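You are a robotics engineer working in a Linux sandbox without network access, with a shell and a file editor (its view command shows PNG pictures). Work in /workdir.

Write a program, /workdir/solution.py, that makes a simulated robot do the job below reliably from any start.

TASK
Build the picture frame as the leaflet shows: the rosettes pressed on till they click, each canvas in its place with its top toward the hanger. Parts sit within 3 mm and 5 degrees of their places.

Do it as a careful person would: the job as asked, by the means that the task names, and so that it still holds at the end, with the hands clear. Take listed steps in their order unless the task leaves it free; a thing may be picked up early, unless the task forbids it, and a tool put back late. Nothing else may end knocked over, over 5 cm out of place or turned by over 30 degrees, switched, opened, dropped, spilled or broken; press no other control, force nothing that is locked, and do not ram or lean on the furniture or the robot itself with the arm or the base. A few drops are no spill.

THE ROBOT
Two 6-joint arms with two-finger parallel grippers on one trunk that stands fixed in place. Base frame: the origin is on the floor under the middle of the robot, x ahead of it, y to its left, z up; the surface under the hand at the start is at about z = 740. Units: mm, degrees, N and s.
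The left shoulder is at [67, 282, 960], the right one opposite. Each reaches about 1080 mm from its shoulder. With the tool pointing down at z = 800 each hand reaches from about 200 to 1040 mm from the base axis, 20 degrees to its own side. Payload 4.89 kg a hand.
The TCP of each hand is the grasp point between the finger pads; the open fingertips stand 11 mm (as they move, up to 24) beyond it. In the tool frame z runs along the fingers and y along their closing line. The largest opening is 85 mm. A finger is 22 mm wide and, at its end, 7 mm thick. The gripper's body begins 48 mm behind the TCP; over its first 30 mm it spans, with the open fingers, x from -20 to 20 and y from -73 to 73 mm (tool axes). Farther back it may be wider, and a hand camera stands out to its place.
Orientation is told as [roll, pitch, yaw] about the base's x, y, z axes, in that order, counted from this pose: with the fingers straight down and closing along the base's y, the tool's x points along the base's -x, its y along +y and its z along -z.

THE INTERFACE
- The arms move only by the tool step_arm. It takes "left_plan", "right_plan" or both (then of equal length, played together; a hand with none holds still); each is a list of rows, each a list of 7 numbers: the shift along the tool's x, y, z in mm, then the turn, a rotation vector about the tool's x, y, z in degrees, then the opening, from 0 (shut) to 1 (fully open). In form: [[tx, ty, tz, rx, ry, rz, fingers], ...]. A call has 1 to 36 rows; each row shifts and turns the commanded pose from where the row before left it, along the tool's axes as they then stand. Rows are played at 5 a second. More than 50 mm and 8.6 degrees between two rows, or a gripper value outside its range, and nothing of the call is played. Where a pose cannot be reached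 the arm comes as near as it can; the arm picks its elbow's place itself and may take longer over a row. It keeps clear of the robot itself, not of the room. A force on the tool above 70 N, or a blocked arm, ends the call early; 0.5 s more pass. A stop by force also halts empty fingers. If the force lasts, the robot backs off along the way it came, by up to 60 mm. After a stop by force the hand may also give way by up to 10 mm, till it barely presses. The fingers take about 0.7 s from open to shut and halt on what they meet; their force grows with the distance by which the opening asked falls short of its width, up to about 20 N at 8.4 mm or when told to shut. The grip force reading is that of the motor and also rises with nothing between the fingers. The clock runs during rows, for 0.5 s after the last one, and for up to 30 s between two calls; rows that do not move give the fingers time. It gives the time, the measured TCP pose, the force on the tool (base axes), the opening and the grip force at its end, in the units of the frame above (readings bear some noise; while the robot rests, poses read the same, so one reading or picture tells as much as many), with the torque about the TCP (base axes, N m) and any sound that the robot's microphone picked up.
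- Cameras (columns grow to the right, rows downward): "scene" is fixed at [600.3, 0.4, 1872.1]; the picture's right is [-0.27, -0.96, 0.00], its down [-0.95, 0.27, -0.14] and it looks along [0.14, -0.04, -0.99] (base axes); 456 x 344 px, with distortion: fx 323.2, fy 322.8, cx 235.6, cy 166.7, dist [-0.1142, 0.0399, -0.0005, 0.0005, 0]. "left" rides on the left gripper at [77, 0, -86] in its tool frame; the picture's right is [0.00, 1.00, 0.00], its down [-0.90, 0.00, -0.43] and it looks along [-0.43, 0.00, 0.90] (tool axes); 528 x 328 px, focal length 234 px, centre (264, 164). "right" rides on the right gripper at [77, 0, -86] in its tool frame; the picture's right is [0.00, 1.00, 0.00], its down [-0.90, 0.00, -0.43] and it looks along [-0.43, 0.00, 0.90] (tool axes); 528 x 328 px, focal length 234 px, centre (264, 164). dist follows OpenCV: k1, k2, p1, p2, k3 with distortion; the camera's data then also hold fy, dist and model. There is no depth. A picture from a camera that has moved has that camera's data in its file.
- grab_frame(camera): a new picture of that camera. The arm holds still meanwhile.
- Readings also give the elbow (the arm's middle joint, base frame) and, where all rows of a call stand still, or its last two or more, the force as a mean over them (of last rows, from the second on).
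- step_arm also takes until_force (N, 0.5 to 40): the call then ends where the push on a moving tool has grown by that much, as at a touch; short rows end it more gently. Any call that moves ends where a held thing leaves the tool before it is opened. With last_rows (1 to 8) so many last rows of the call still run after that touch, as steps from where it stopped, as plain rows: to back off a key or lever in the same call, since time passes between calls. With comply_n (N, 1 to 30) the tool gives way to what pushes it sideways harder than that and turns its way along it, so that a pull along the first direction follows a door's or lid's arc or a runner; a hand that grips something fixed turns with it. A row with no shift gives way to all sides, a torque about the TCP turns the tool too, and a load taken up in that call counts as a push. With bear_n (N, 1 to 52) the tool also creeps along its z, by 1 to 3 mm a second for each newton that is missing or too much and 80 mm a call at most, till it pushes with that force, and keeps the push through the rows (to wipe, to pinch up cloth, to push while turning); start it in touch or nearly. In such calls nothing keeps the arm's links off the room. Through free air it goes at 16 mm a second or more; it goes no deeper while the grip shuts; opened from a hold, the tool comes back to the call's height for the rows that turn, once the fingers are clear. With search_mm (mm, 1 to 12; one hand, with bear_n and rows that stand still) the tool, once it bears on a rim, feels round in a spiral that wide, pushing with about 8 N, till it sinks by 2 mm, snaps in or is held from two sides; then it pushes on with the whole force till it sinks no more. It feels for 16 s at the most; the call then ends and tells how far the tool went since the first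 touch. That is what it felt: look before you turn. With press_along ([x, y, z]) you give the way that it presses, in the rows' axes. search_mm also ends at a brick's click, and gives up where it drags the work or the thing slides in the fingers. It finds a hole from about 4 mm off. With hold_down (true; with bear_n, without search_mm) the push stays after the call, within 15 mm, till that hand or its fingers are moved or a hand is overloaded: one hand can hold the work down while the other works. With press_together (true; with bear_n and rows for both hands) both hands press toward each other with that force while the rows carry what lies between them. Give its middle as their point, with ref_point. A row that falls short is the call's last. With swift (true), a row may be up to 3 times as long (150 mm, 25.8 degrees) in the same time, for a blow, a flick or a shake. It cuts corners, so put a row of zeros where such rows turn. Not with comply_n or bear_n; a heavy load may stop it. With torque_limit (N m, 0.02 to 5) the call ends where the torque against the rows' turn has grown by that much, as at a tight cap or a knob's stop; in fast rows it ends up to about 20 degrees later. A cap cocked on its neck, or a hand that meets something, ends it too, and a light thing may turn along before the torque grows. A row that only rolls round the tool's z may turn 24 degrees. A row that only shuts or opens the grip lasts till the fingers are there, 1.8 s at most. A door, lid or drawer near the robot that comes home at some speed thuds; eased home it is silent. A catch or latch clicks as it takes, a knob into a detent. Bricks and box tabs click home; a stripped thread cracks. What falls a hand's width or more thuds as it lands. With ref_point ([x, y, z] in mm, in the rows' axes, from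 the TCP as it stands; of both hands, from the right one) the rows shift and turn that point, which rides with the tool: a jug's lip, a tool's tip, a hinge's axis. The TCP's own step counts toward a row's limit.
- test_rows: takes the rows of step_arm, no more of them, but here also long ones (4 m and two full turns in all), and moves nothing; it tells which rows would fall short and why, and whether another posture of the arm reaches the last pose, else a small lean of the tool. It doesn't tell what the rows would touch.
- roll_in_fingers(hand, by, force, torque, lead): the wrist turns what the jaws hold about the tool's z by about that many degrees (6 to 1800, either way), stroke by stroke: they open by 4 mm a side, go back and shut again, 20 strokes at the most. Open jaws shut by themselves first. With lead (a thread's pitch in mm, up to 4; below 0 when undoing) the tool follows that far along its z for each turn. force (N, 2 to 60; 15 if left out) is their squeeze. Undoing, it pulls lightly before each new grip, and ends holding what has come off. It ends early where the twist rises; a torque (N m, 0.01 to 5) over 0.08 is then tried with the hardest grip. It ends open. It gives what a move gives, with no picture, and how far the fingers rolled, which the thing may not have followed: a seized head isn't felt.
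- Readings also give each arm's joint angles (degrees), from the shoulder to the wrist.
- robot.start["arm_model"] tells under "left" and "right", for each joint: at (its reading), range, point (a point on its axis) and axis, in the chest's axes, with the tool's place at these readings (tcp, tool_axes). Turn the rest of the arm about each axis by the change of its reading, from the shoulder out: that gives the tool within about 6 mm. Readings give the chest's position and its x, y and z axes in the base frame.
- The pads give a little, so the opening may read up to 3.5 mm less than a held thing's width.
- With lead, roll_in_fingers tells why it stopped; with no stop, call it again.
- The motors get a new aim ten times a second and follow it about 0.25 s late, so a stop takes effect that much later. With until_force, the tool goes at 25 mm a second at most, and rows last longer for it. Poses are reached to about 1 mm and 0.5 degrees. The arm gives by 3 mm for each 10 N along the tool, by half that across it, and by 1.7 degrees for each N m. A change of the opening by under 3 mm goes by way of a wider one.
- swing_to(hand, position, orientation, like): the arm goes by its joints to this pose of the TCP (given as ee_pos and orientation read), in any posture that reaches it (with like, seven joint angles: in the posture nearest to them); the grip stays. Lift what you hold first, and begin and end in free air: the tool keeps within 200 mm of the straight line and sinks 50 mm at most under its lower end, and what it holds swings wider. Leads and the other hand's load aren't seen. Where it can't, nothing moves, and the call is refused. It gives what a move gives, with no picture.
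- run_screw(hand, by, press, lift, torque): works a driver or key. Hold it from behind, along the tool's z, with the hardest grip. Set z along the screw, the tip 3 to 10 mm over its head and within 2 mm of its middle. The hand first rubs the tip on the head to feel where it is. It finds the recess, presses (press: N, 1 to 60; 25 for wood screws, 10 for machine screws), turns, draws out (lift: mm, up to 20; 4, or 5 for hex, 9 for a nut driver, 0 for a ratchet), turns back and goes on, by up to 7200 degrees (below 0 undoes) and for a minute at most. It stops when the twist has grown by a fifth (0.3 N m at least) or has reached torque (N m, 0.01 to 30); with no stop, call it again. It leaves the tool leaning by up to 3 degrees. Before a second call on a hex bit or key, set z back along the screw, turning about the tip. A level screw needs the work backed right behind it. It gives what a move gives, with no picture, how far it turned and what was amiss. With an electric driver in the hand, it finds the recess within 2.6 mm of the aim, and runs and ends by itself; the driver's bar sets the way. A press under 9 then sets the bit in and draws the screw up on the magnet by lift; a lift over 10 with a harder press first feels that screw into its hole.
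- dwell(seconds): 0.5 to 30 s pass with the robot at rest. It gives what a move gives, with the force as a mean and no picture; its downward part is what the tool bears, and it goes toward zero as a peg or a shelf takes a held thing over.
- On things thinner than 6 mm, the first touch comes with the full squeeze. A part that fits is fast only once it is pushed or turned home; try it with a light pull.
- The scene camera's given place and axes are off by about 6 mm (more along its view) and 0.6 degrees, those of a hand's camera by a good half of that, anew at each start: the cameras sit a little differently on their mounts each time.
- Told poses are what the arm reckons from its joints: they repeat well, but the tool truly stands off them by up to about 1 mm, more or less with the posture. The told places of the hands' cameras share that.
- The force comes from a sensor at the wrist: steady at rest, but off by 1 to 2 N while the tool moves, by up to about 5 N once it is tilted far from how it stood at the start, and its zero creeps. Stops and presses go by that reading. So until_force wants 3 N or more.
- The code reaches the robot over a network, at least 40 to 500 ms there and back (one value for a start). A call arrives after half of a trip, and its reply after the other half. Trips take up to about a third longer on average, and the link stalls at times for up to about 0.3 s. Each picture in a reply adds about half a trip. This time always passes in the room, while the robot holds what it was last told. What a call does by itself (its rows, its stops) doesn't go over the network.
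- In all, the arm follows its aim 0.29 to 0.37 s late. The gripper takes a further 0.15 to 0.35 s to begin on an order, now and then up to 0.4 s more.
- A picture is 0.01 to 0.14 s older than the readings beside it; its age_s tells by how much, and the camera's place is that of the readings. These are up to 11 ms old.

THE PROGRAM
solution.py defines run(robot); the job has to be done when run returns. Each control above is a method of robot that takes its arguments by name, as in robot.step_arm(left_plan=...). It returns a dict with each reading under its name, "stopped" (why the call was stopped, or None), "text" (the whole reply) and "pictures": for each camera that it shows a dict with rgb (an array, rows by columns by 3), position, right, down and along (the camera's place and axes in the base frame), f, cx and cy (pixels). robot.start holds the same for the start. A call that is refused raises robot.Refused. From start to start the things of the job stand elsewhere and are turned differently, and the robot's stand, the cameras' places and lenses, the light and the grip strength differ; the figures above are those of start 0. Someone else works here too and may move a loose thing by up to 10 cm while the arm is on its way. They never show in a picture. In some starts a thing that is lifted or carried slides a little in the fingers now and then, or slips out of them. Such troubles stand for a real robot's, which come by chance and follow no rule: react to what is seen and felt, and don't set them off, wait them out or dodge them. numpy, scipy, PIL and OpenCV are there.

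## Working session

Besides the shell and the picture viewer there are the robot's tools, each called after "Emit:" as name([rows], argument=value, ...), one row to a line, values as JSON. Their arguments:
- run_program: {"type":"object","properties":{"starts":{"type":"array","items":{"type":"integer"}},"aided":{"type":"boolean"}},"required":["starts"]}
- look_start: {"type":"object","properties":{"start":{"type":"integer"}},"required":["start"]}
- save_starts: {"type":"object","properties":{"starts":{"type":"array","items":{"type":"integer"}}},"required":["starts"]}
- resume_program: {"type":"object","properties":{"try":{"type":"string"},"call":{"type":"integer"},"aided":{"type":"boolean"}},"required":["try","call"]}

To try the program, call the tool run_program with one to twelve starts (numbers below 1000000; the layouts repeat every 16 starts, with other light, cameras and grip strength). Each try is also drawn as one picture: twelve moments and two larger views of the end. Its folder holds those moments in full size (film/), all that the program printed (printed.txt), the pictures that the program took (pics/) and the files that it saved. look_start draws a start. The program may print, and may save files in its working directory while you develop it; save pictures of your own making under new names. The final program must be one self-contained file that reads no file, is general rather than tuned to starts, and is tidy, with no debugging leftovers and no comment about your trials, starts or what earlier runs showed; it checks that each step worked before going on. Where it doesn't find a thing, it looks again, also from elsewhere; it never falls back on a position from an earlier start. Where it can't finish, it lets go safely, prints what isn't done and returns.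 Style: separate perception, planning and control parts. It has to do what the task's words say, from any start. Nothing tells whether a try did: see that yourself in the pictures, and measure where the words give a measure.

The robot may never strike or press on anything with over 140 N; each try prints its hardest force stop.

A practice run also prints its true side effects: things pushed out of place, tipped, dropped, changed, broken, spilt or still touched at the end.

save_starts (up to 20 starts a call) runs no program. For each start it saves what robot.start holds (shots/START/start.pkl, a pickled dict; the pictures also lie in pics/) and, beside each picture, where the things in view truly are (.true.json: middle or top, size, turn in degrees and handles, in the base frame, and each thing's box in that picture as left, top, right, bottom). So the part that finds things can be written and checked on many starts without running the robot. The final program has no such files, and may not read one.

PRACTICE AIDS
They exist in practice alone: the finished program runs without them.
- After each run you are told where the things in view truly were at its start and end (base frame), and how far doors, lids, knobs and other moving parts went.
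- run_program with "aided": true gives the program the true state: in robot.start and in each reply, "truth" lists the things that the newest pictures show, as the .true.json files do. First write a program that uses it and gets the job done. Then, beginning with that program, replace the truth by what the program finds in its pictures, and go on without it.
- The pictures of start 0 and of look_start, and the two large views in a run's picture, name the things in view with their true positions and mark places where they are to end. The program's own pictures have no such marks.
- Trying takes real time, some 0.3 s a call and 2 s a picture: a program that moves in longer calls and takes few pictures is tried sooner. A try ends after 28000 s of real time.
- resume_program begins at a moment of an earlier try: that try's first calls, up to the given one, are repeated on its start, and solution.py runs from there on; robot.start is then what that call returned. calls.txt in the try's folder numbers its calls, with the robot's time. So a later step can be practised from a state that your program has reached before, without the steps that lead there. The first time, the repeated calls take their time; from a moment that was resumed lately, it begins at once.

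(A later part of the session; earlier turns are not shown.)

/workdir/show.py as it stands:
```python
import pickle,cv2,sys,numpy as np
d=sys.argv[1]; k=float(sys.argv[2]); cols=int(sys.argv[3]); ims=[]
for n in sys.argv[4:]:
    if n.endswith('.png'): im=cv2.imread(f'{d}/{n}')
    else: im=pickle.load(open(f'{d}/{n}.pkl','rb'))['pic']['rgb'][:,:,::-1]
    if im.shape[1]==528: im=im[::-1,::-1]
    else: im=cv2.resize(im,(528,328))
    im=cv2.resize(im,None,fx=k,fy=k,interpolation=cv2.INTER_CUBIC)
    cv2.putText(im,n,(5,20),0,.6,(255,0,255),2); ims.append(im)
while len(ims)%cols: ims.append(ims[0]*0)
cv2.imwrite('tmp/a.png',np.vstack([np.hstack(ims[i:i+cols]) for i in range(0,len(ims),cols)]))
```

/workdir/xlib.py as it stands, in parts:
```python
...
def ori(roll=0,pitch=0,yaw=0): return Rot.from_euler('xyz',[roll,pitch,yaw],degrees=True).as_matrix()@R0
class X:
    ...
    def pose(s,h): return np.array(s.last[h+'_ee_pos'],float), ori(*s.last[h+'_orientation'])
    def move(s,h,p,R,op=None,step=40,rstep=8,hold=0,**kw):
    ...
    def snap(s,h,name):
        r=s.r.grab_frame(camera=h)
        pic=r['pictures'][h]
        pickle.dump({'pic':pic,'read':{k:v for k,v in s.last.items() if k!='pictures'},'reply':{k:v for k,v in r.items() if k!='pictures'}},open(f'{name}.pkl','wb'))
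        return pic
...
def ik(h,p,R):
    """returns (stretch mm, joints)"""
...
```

View /workdir/tmp/b.png

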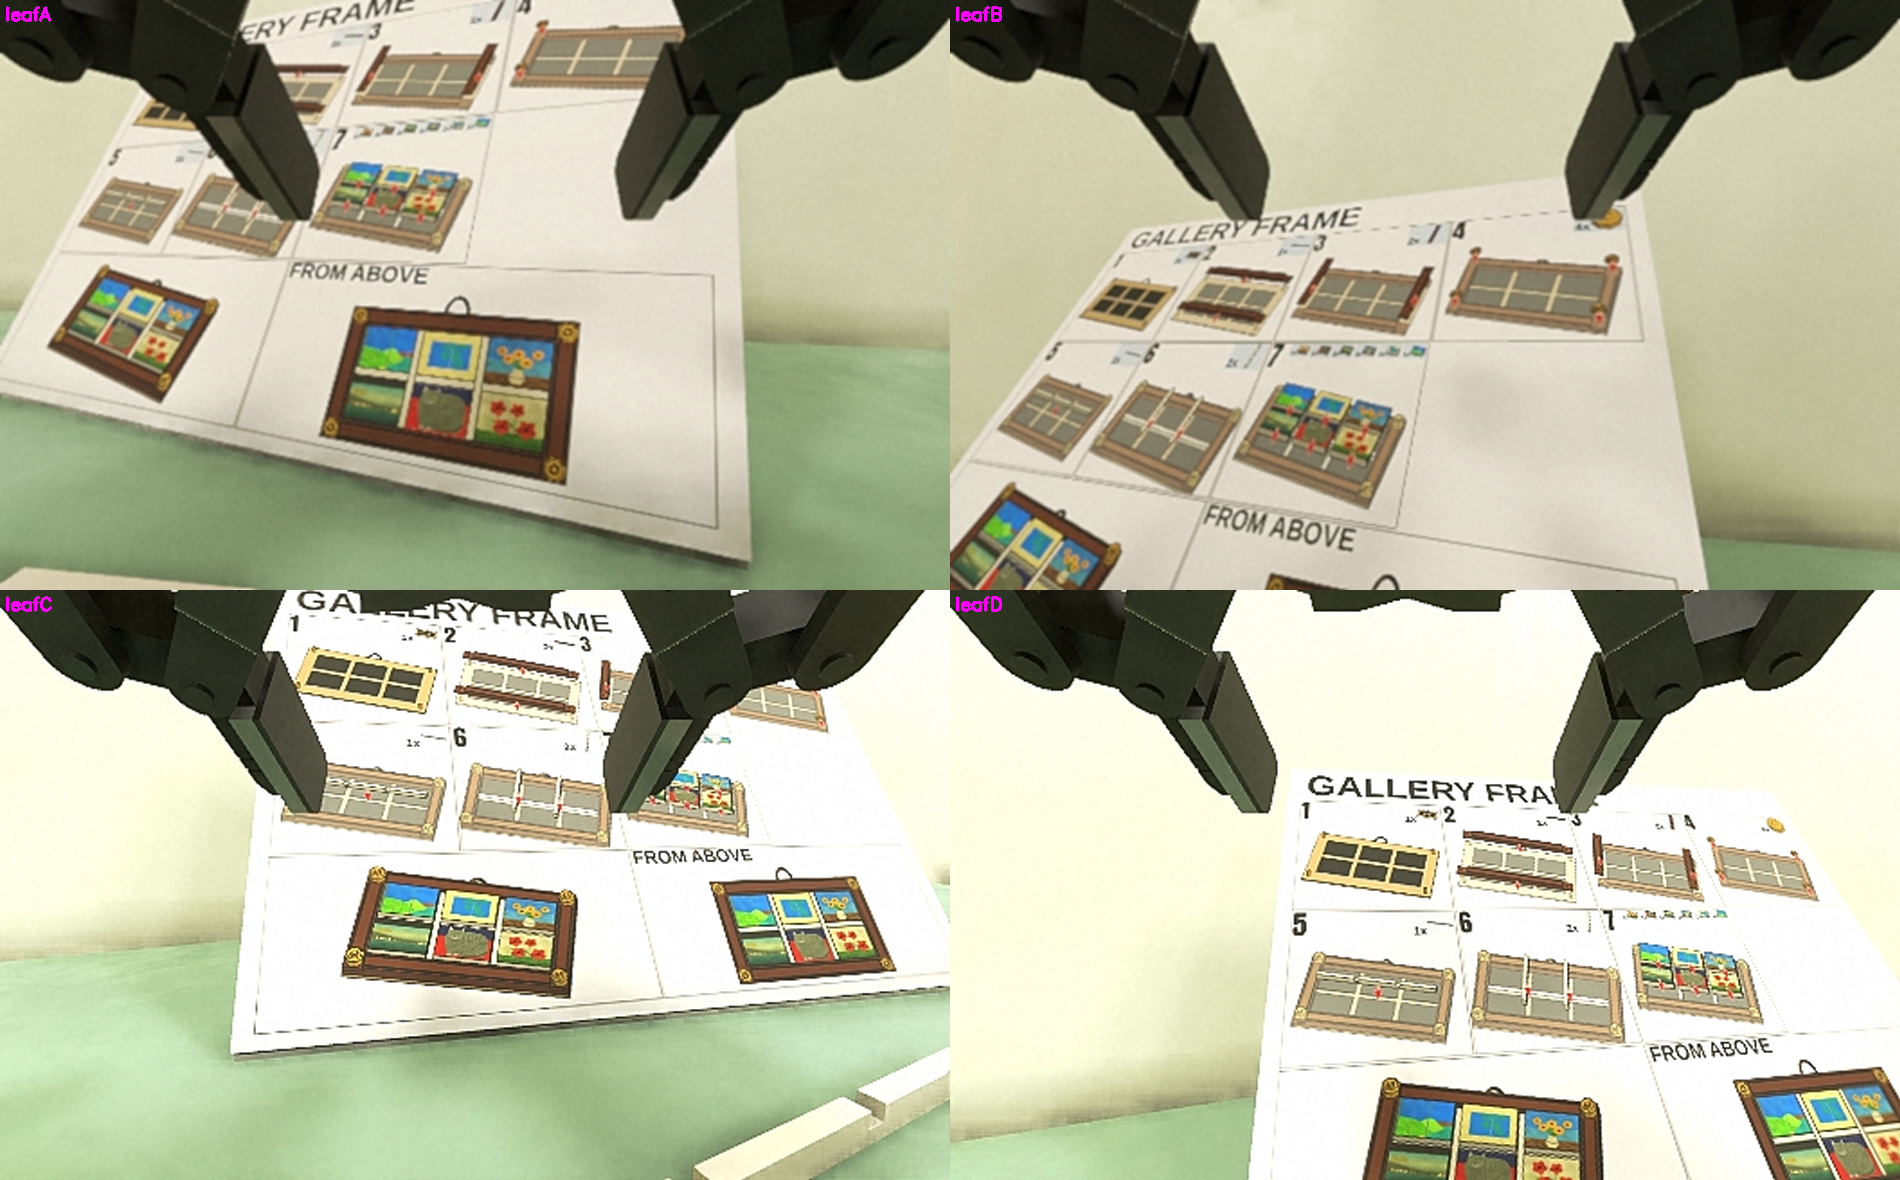

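View /workdir/tmp/a.png

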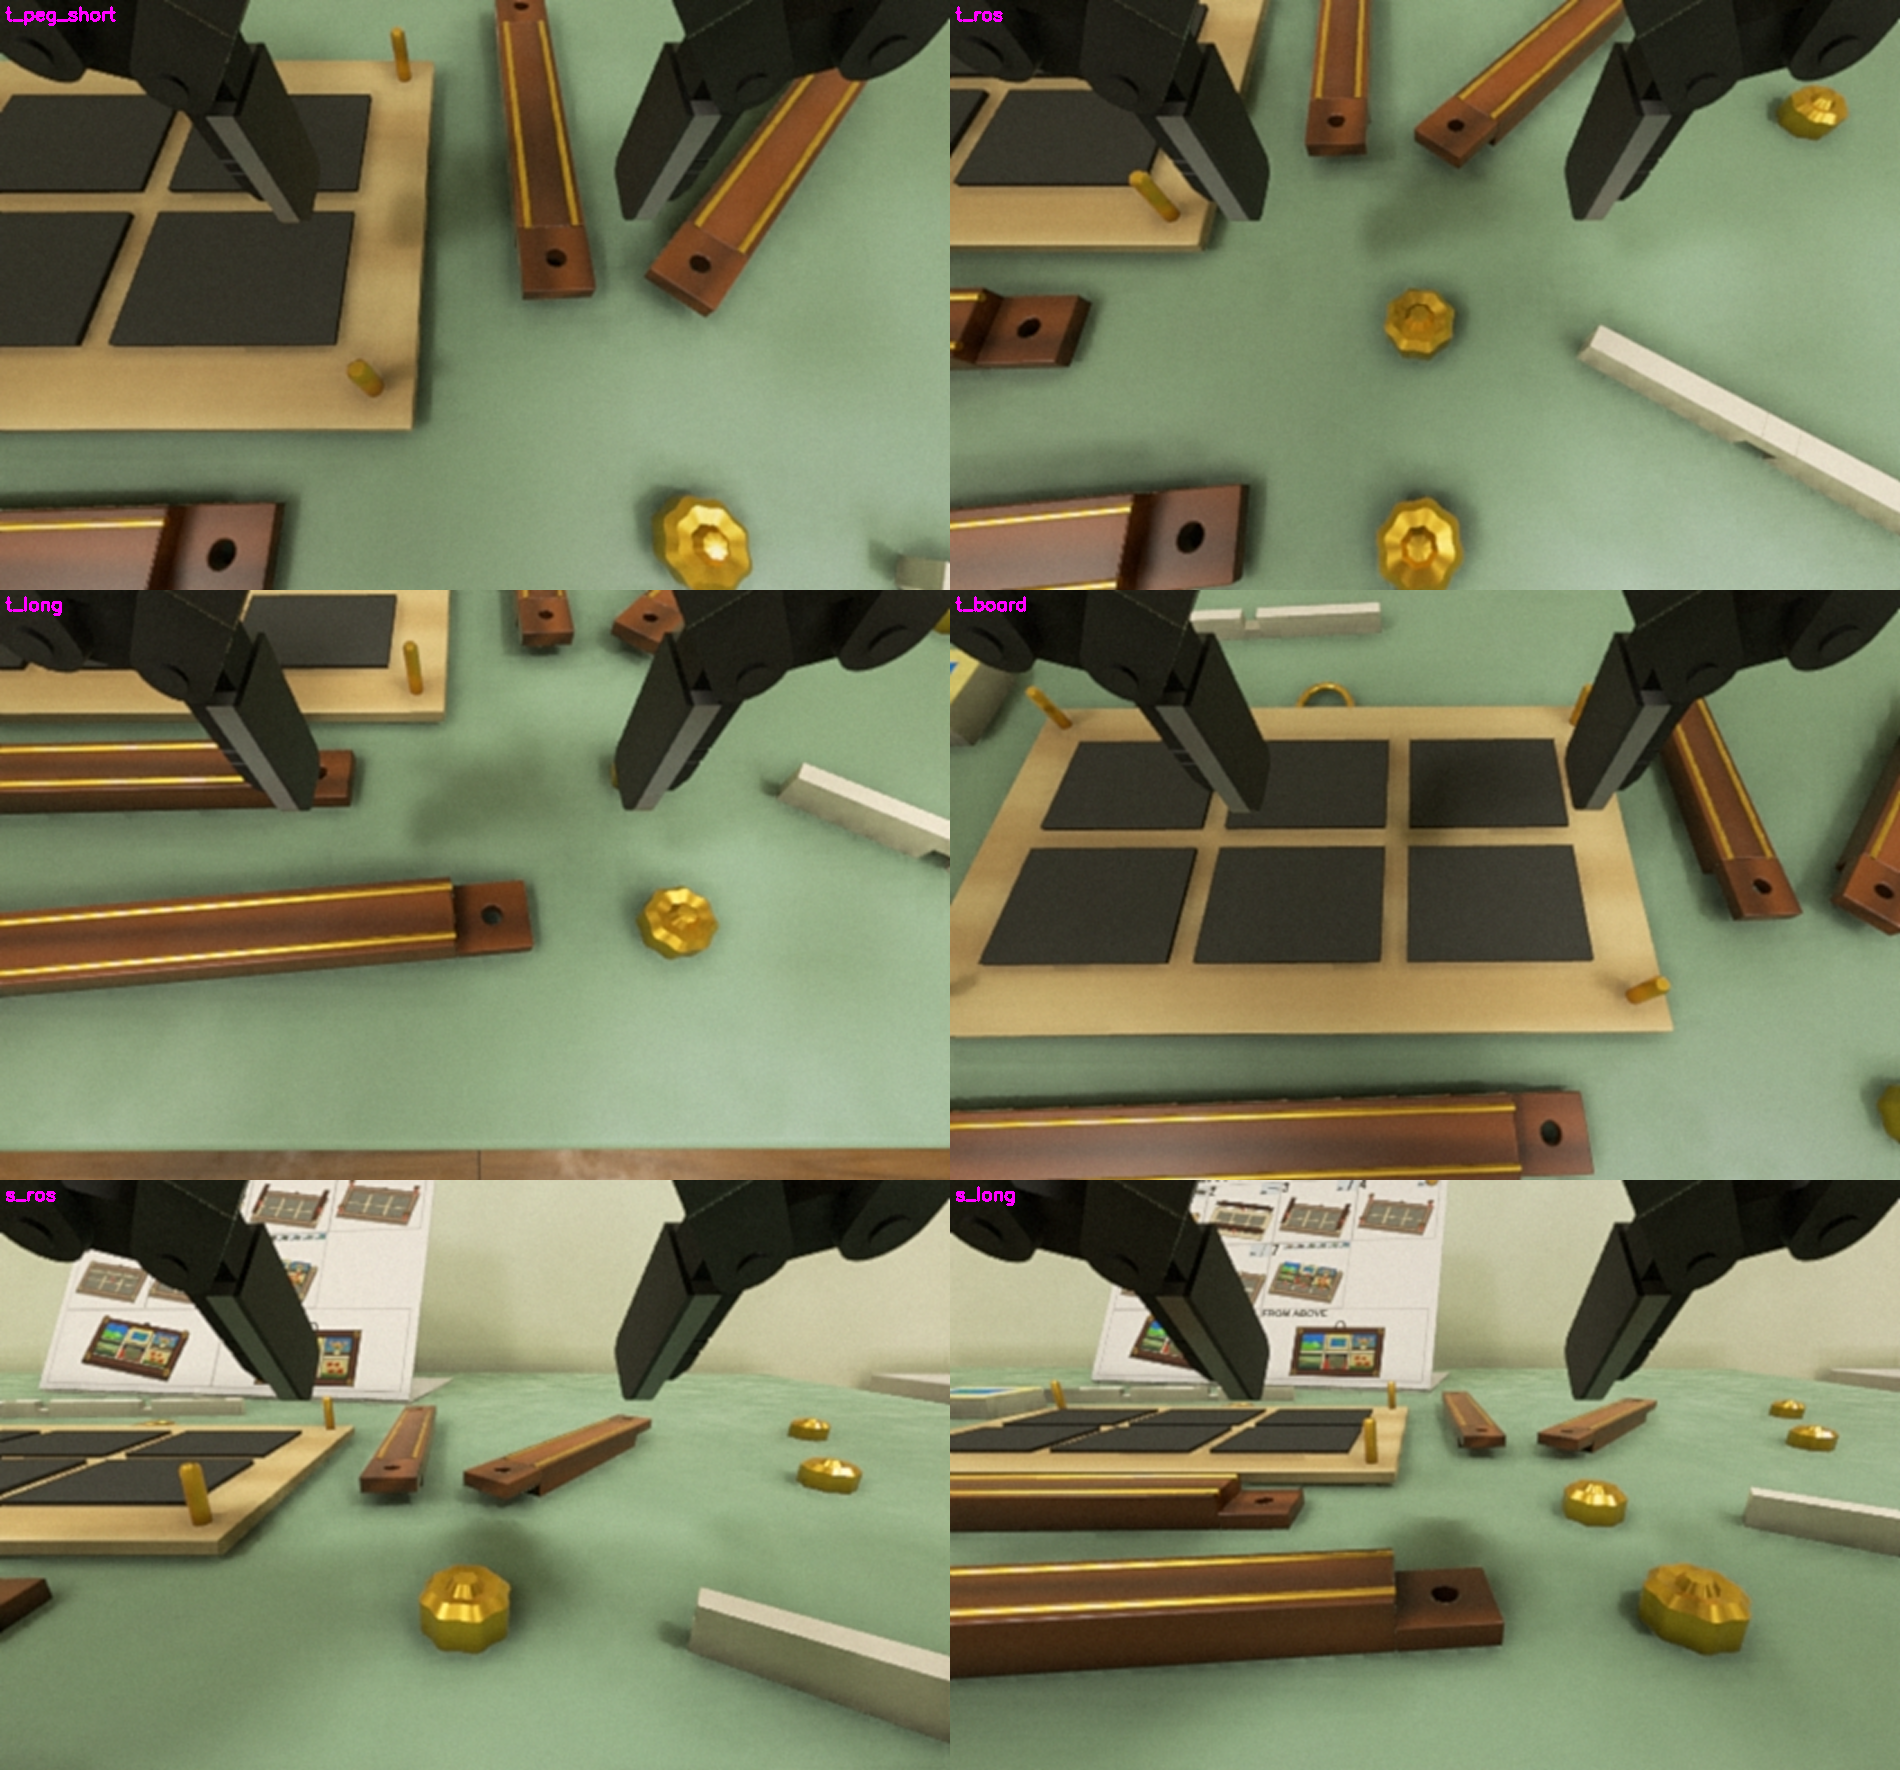

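```bash
cd /workdir; python3 show.py runs/004_start0 1.2 3 s_peg s_short s_sdiv2 t_sdiv s_ldiv s_hill t_hill t_harbour t_cat t_poppy t_palm t_sun
```

```text
(no output)
```

View /workdir/tmp/a.png

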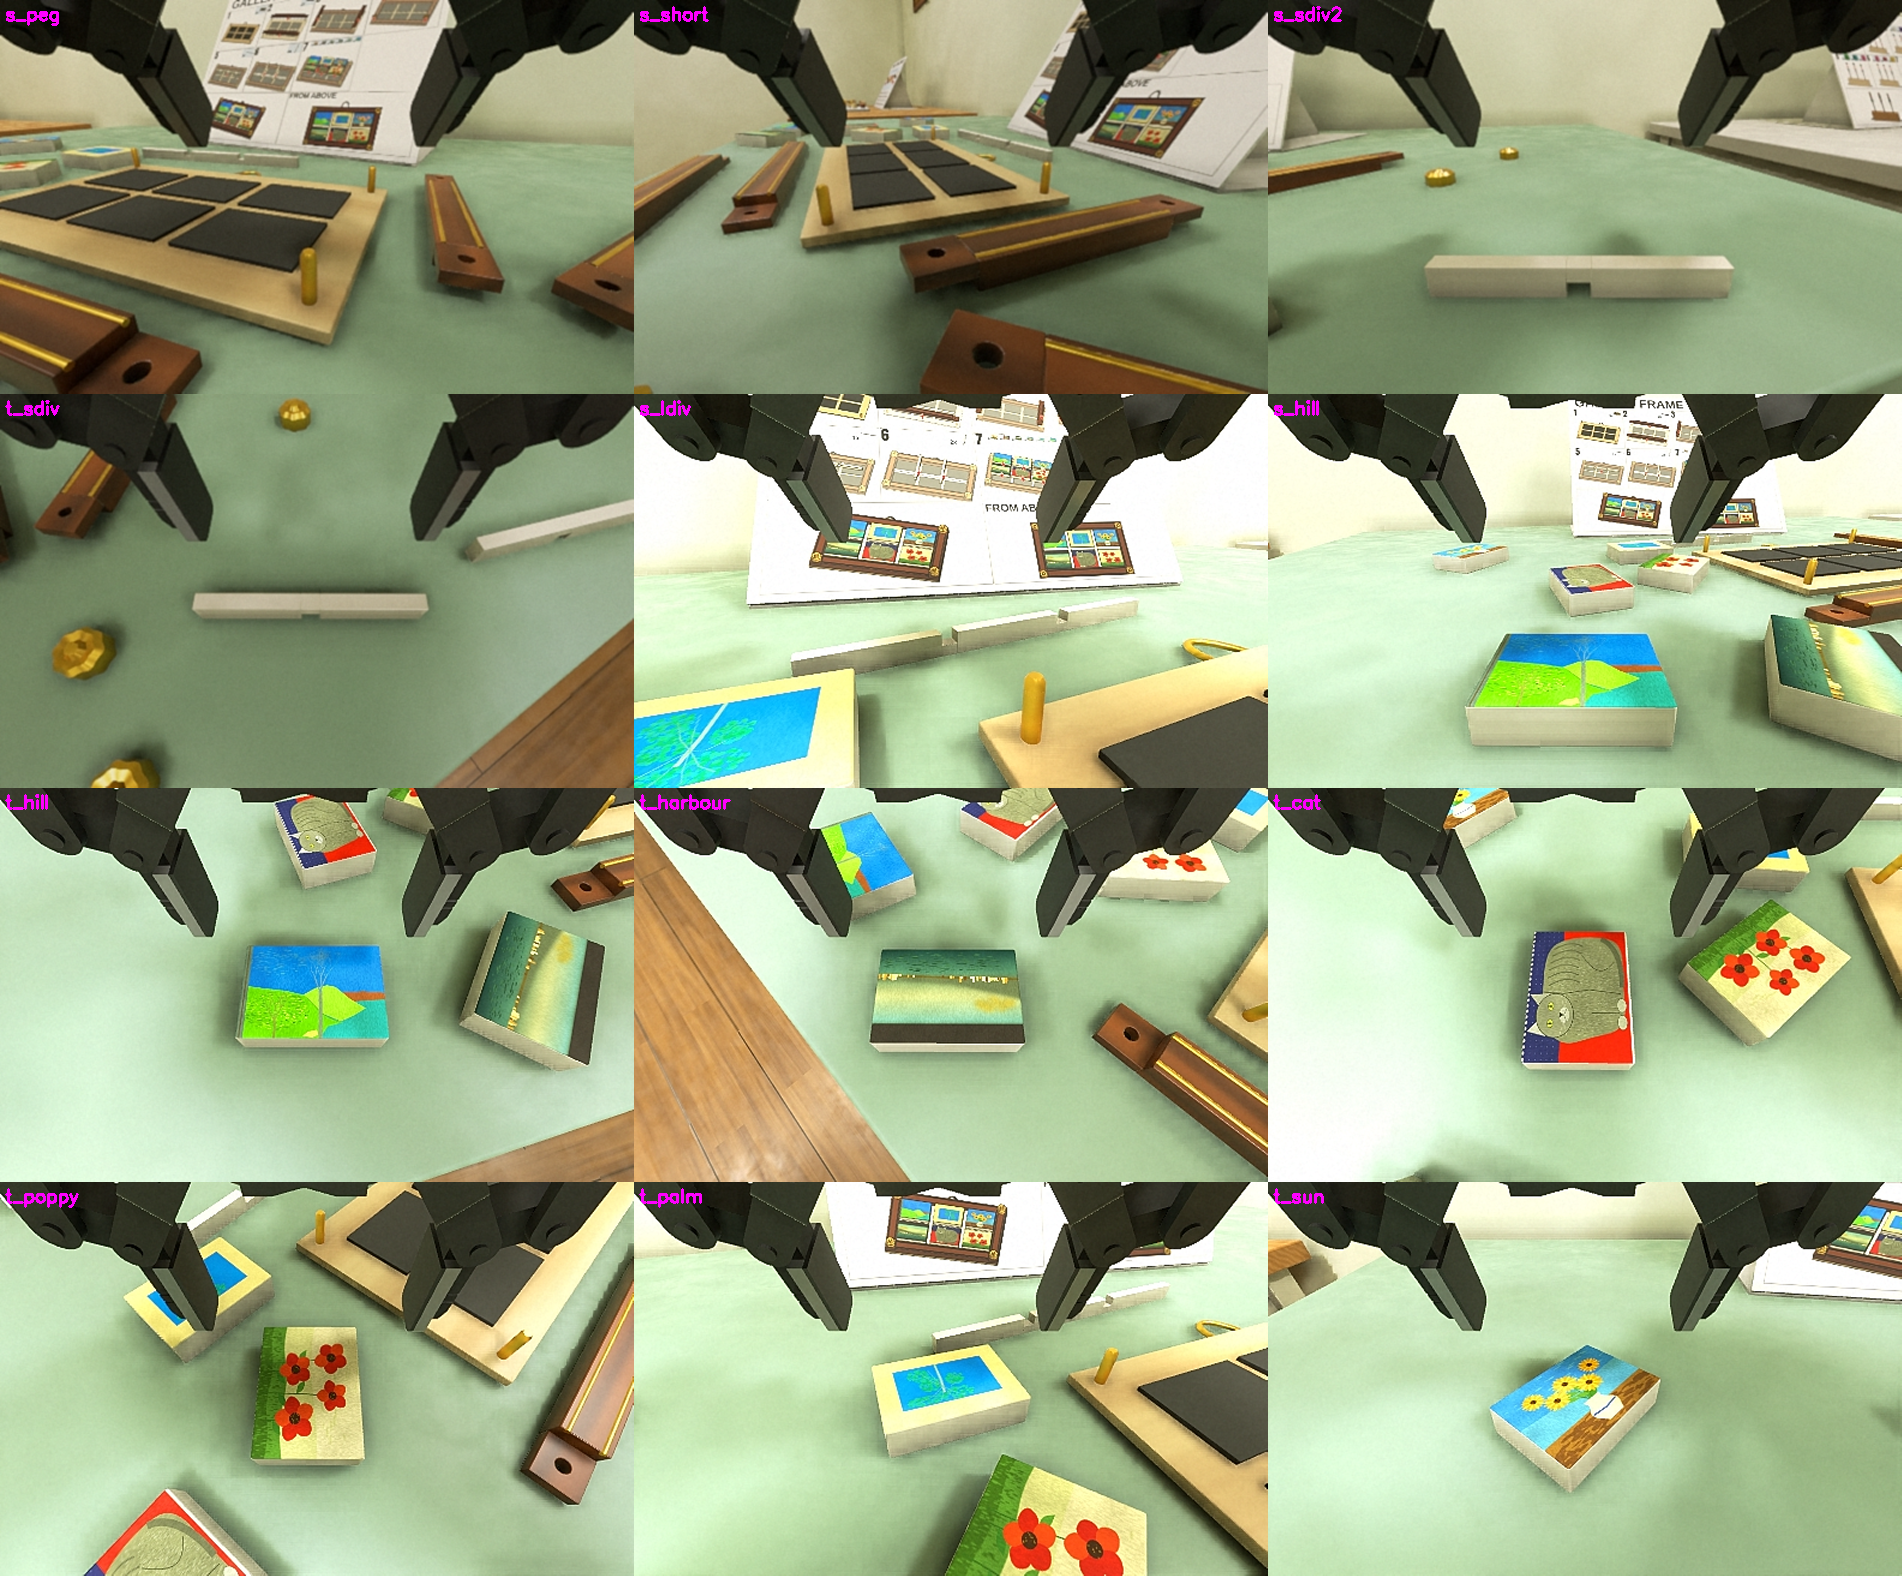

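```bash
cd /workdir; cat > tmp/o.py <<'E'
import pickle,cv2,numpy as np
def ortho(n,c,yaw,z,w,h,s):
    p=pickle.load(open(f'runs/004_start0/{n}.pkl','rb'))['pic']
    a=np.radians(yaw); ex=np.array([np.cos(a),np.sin(a),0]); ey=np.array([-np.sin(a),np.cos(a),0])
    X,Y=np.meshgrid(np.arange(-w*s,w*s+1)/s,-np.arange(-h*s,h*s+1)/s)
    P=np.array([*c,z])+X[...,None]*ex+Y[...,None]*ey-p['position']
    d=P@p['along'];u=P@p['right']/d*234+263.5;v=P@p['down']/d*234+163.5
    im=cv2.remap(p['rgb'][:,:,::-1].copy(),u.astype('f4'),v.astype('f4'),cv2.INTER_CUBIC)
    for x in range(-w//10*10,w+1,10):
        cv2.line(im,(int((x+w)*s),0),(int((x+w)*s),12),(255,0,255),1); cv2.putText(im,str(x),(int((x+w)*s)-8,24),0,.35,(255,0,255))
    for y in range(-h//10*10,h+1,10):
        cv2.line(im,(0,int((h-y)*s)),(12,int((h-y)*s)),(255,0,255),1); cv2.putText(im,str(y),(14,int((h-y)*s)+4),0,.35,(255,0,255))
    return im
a=ortho('t_board',(894,-50),-90,747,150,110,4)
b=ortho('t_ros',(787,-267),-52,748,20,20,10)[:400,:400]
c=ortho('t_long',(726,-209),-85,747,20,20,10)[:400,:400]
p=pickle.load(open(f'runs/004_start0/s_peg.pkl','rb'))['pic']['rgb'][::-1,::-1,::-1]
d=cv2.resize(p[200:264,225:289],(400,400),interpolation=cv2.INTER_CUBIC)
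p=pickle.load(open(f'runs/004_start0/s_ros.pkl','rb'))['pic']['rgb'][::-1,::-1,::-1]
e=cv2.resize(p[205:269,226:290],(400,400),interpolation=cv2.INTER_CUBIC)
im=np.zeros((1281,1601,3),'u1'); im[:881,:1201]=a; im[881:,:1600]=np.hstack([b,c,d,e])
im[:400,1201:]=ortho('t_ros',(725,-267),-52,748,20,20,10)[:400,:400]
im[400:800,1201:]=ortho('t_peg_short',(868,-234),2,754,20,20,10)[:400,:400]
cv2.imwrite('tmp/a.png',im)
E
python3 tmp/o.py
cat > tmp/l.py <<'E'
import pickle,cv2,numpy as np
# rectify the leaflet in every scene picture by its white outline's lower corners via feature homography to one start
ims=[cv2.resize(cv2.imread(f'shots/{s}/pics/000_scene.png'),None,fx=3,fy=3,interpolation=cv2.INTER_CUBIC) for s in range(16)]
sift=cv2.SIFT_create(contrastThreshold=.02)
ref=ims[5]; m=np.zeros(ref.shape[:2],'u1'); poly=np.float32([[400,10],[695,85],[635,262],[382,188]])*1.5; cv2.fillConvexPoly(m,poly.astype(int),255)
k0,d0=sift.detectAndCompute(ref,m); H0=cv2.getPerspectiveTransform(poly,np.float32([[0,0],[700,0],[700,490],[0,490]]))
out=[]
for im in ims:
    k,d=sift.detectAndCompute(im,None); ms=[a for a,b in cv2.BFMatcher().knnMatch(d0,d,k=2) if a.distance<.85*b.distance]
    H,_=cv2.findHomography(np.float32([k[a.trainIdx].pt for a in ms]),np.float32([k0[a.queryIdx].pt for a in ms]),cv2.RANSAC,3)
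    out.append(cv2.warpPerspective(im,H0@H,(700,490),flags=cv2.INTER_CUBIC)[330:490,400:650])
cv2.imwrite('tmp/b.png',np.vstack([np.hstack(out[i:i+4]) for i in range(0,16,4)]))
E
python3 tmp/l.py
```

```text
(no output)
```

View /workdir/tmp/a.png

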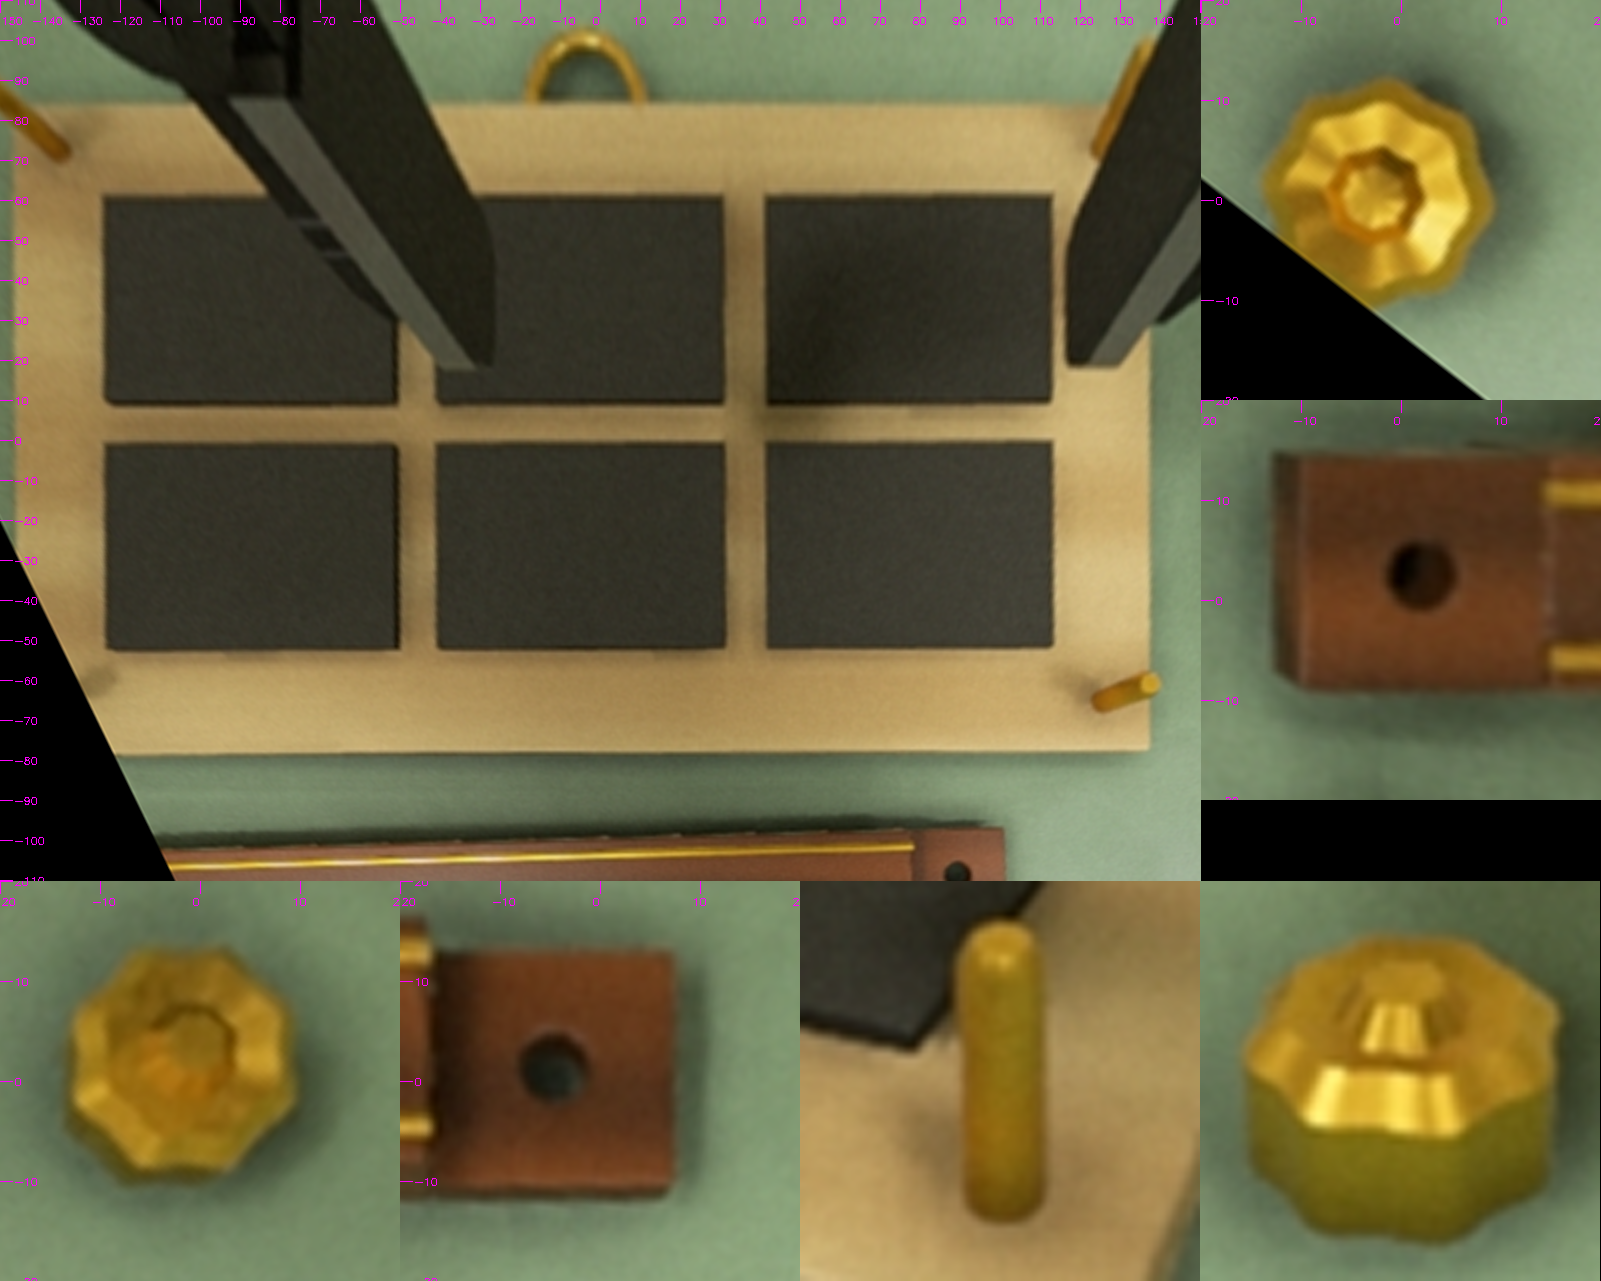

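View /workdir/tmp/b.png

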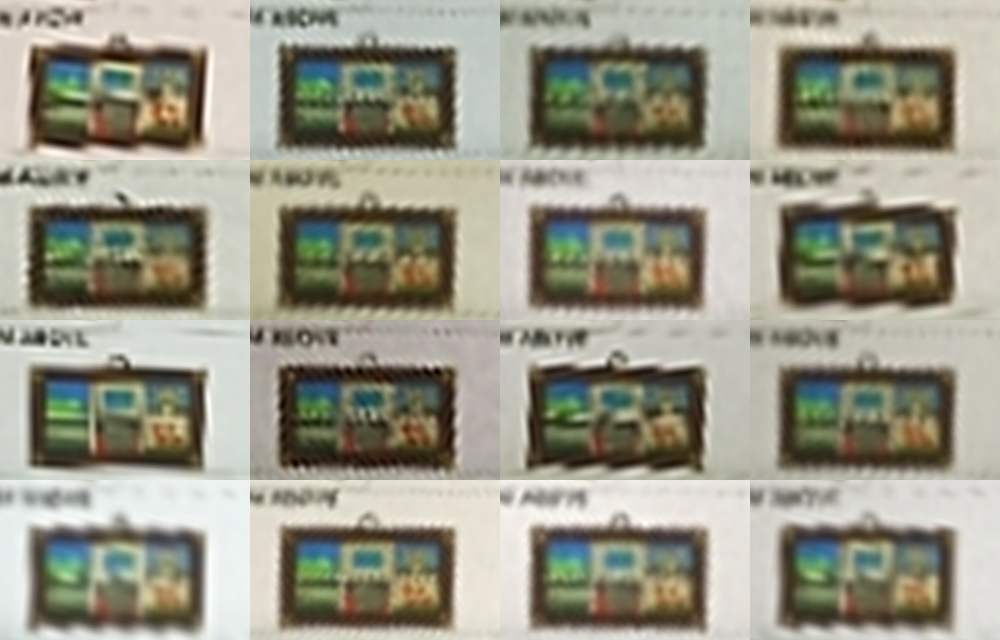

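```bash
cd /workdir; cat > ex1.py <<'E'
def Rz(a): return Rot.from_euler('z',a,degrees=True).as_matrix()
def run(robot):
    x=X(robot)
    b=[t for t in robot.start['truth'] if t['name']=='backing board'][0]
    c=np.array(b['centre'][:2])-12*np.array([-np.sin(np.radians(b['yaw'])),np.cos(np.radians(b['yaw']))])
    def look(h,t,dist,R,name):
        along=R@np.array([-0.43,0,0.903]); cam=np.array([t[0],t[1],747.])-along*dist
        p=cam-R@np.array([77,0,-86.])
        while ik(h,p,R)[0]>808: p[0]-=5
        x.move(h,p,R,hold=1); x.snap(h,name)
    for h,sg in (('left',1),('right',-1)):
        o='right' if h=='left' else 'left'
        x.move(o,[600,-sg*450,1000],ori())
        for i,(dx,dy,z) in enumerate([(780,150,980),(780,420,980),(900,300,980)]):
            x.move(h,[dx,dy*sg,z],ori(),hold=1); x.snap(h,f'{h}_s{i}')
        x.move(h,[800,sg*100,900],ori())
        for i,(dx,dy,d,yaw,pit) in enumerate([(0,0,220,0,0),(-30,60,150,0,0),(-30,60,160,-50,0),(-30,60,160,-90,0),(-30,70,160,-140,0),(-30,70,160,-90,-25),(-30,60,160,-20,-30),(-30,60,160,45,0),(-30,70,160,90,0),(-30,70,160,130,0)]):
            R=ori(0,pit,yaw*sg)
            if i==7: x.move(h,x.pose(h)[0]+[0,0,30],ori())
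            look(h,c+[dx,dy*sg],d,R,f'{h}_c{i}')
        x.move(h,[700,sg*300,950],ori(0,0,sg*20))
        if h=='right':
            for g in (1,.7,.45,.3,.1,0):
                x.move(h,[720,-650,830],ori(),op=g,hold=6); x.snap(h,f'{h}_g{int(g*100)}')
    robot.grab_frame(camera='scene')
E
cat xlib.py ex1.py > solution.py
```

```text
(no output)
```

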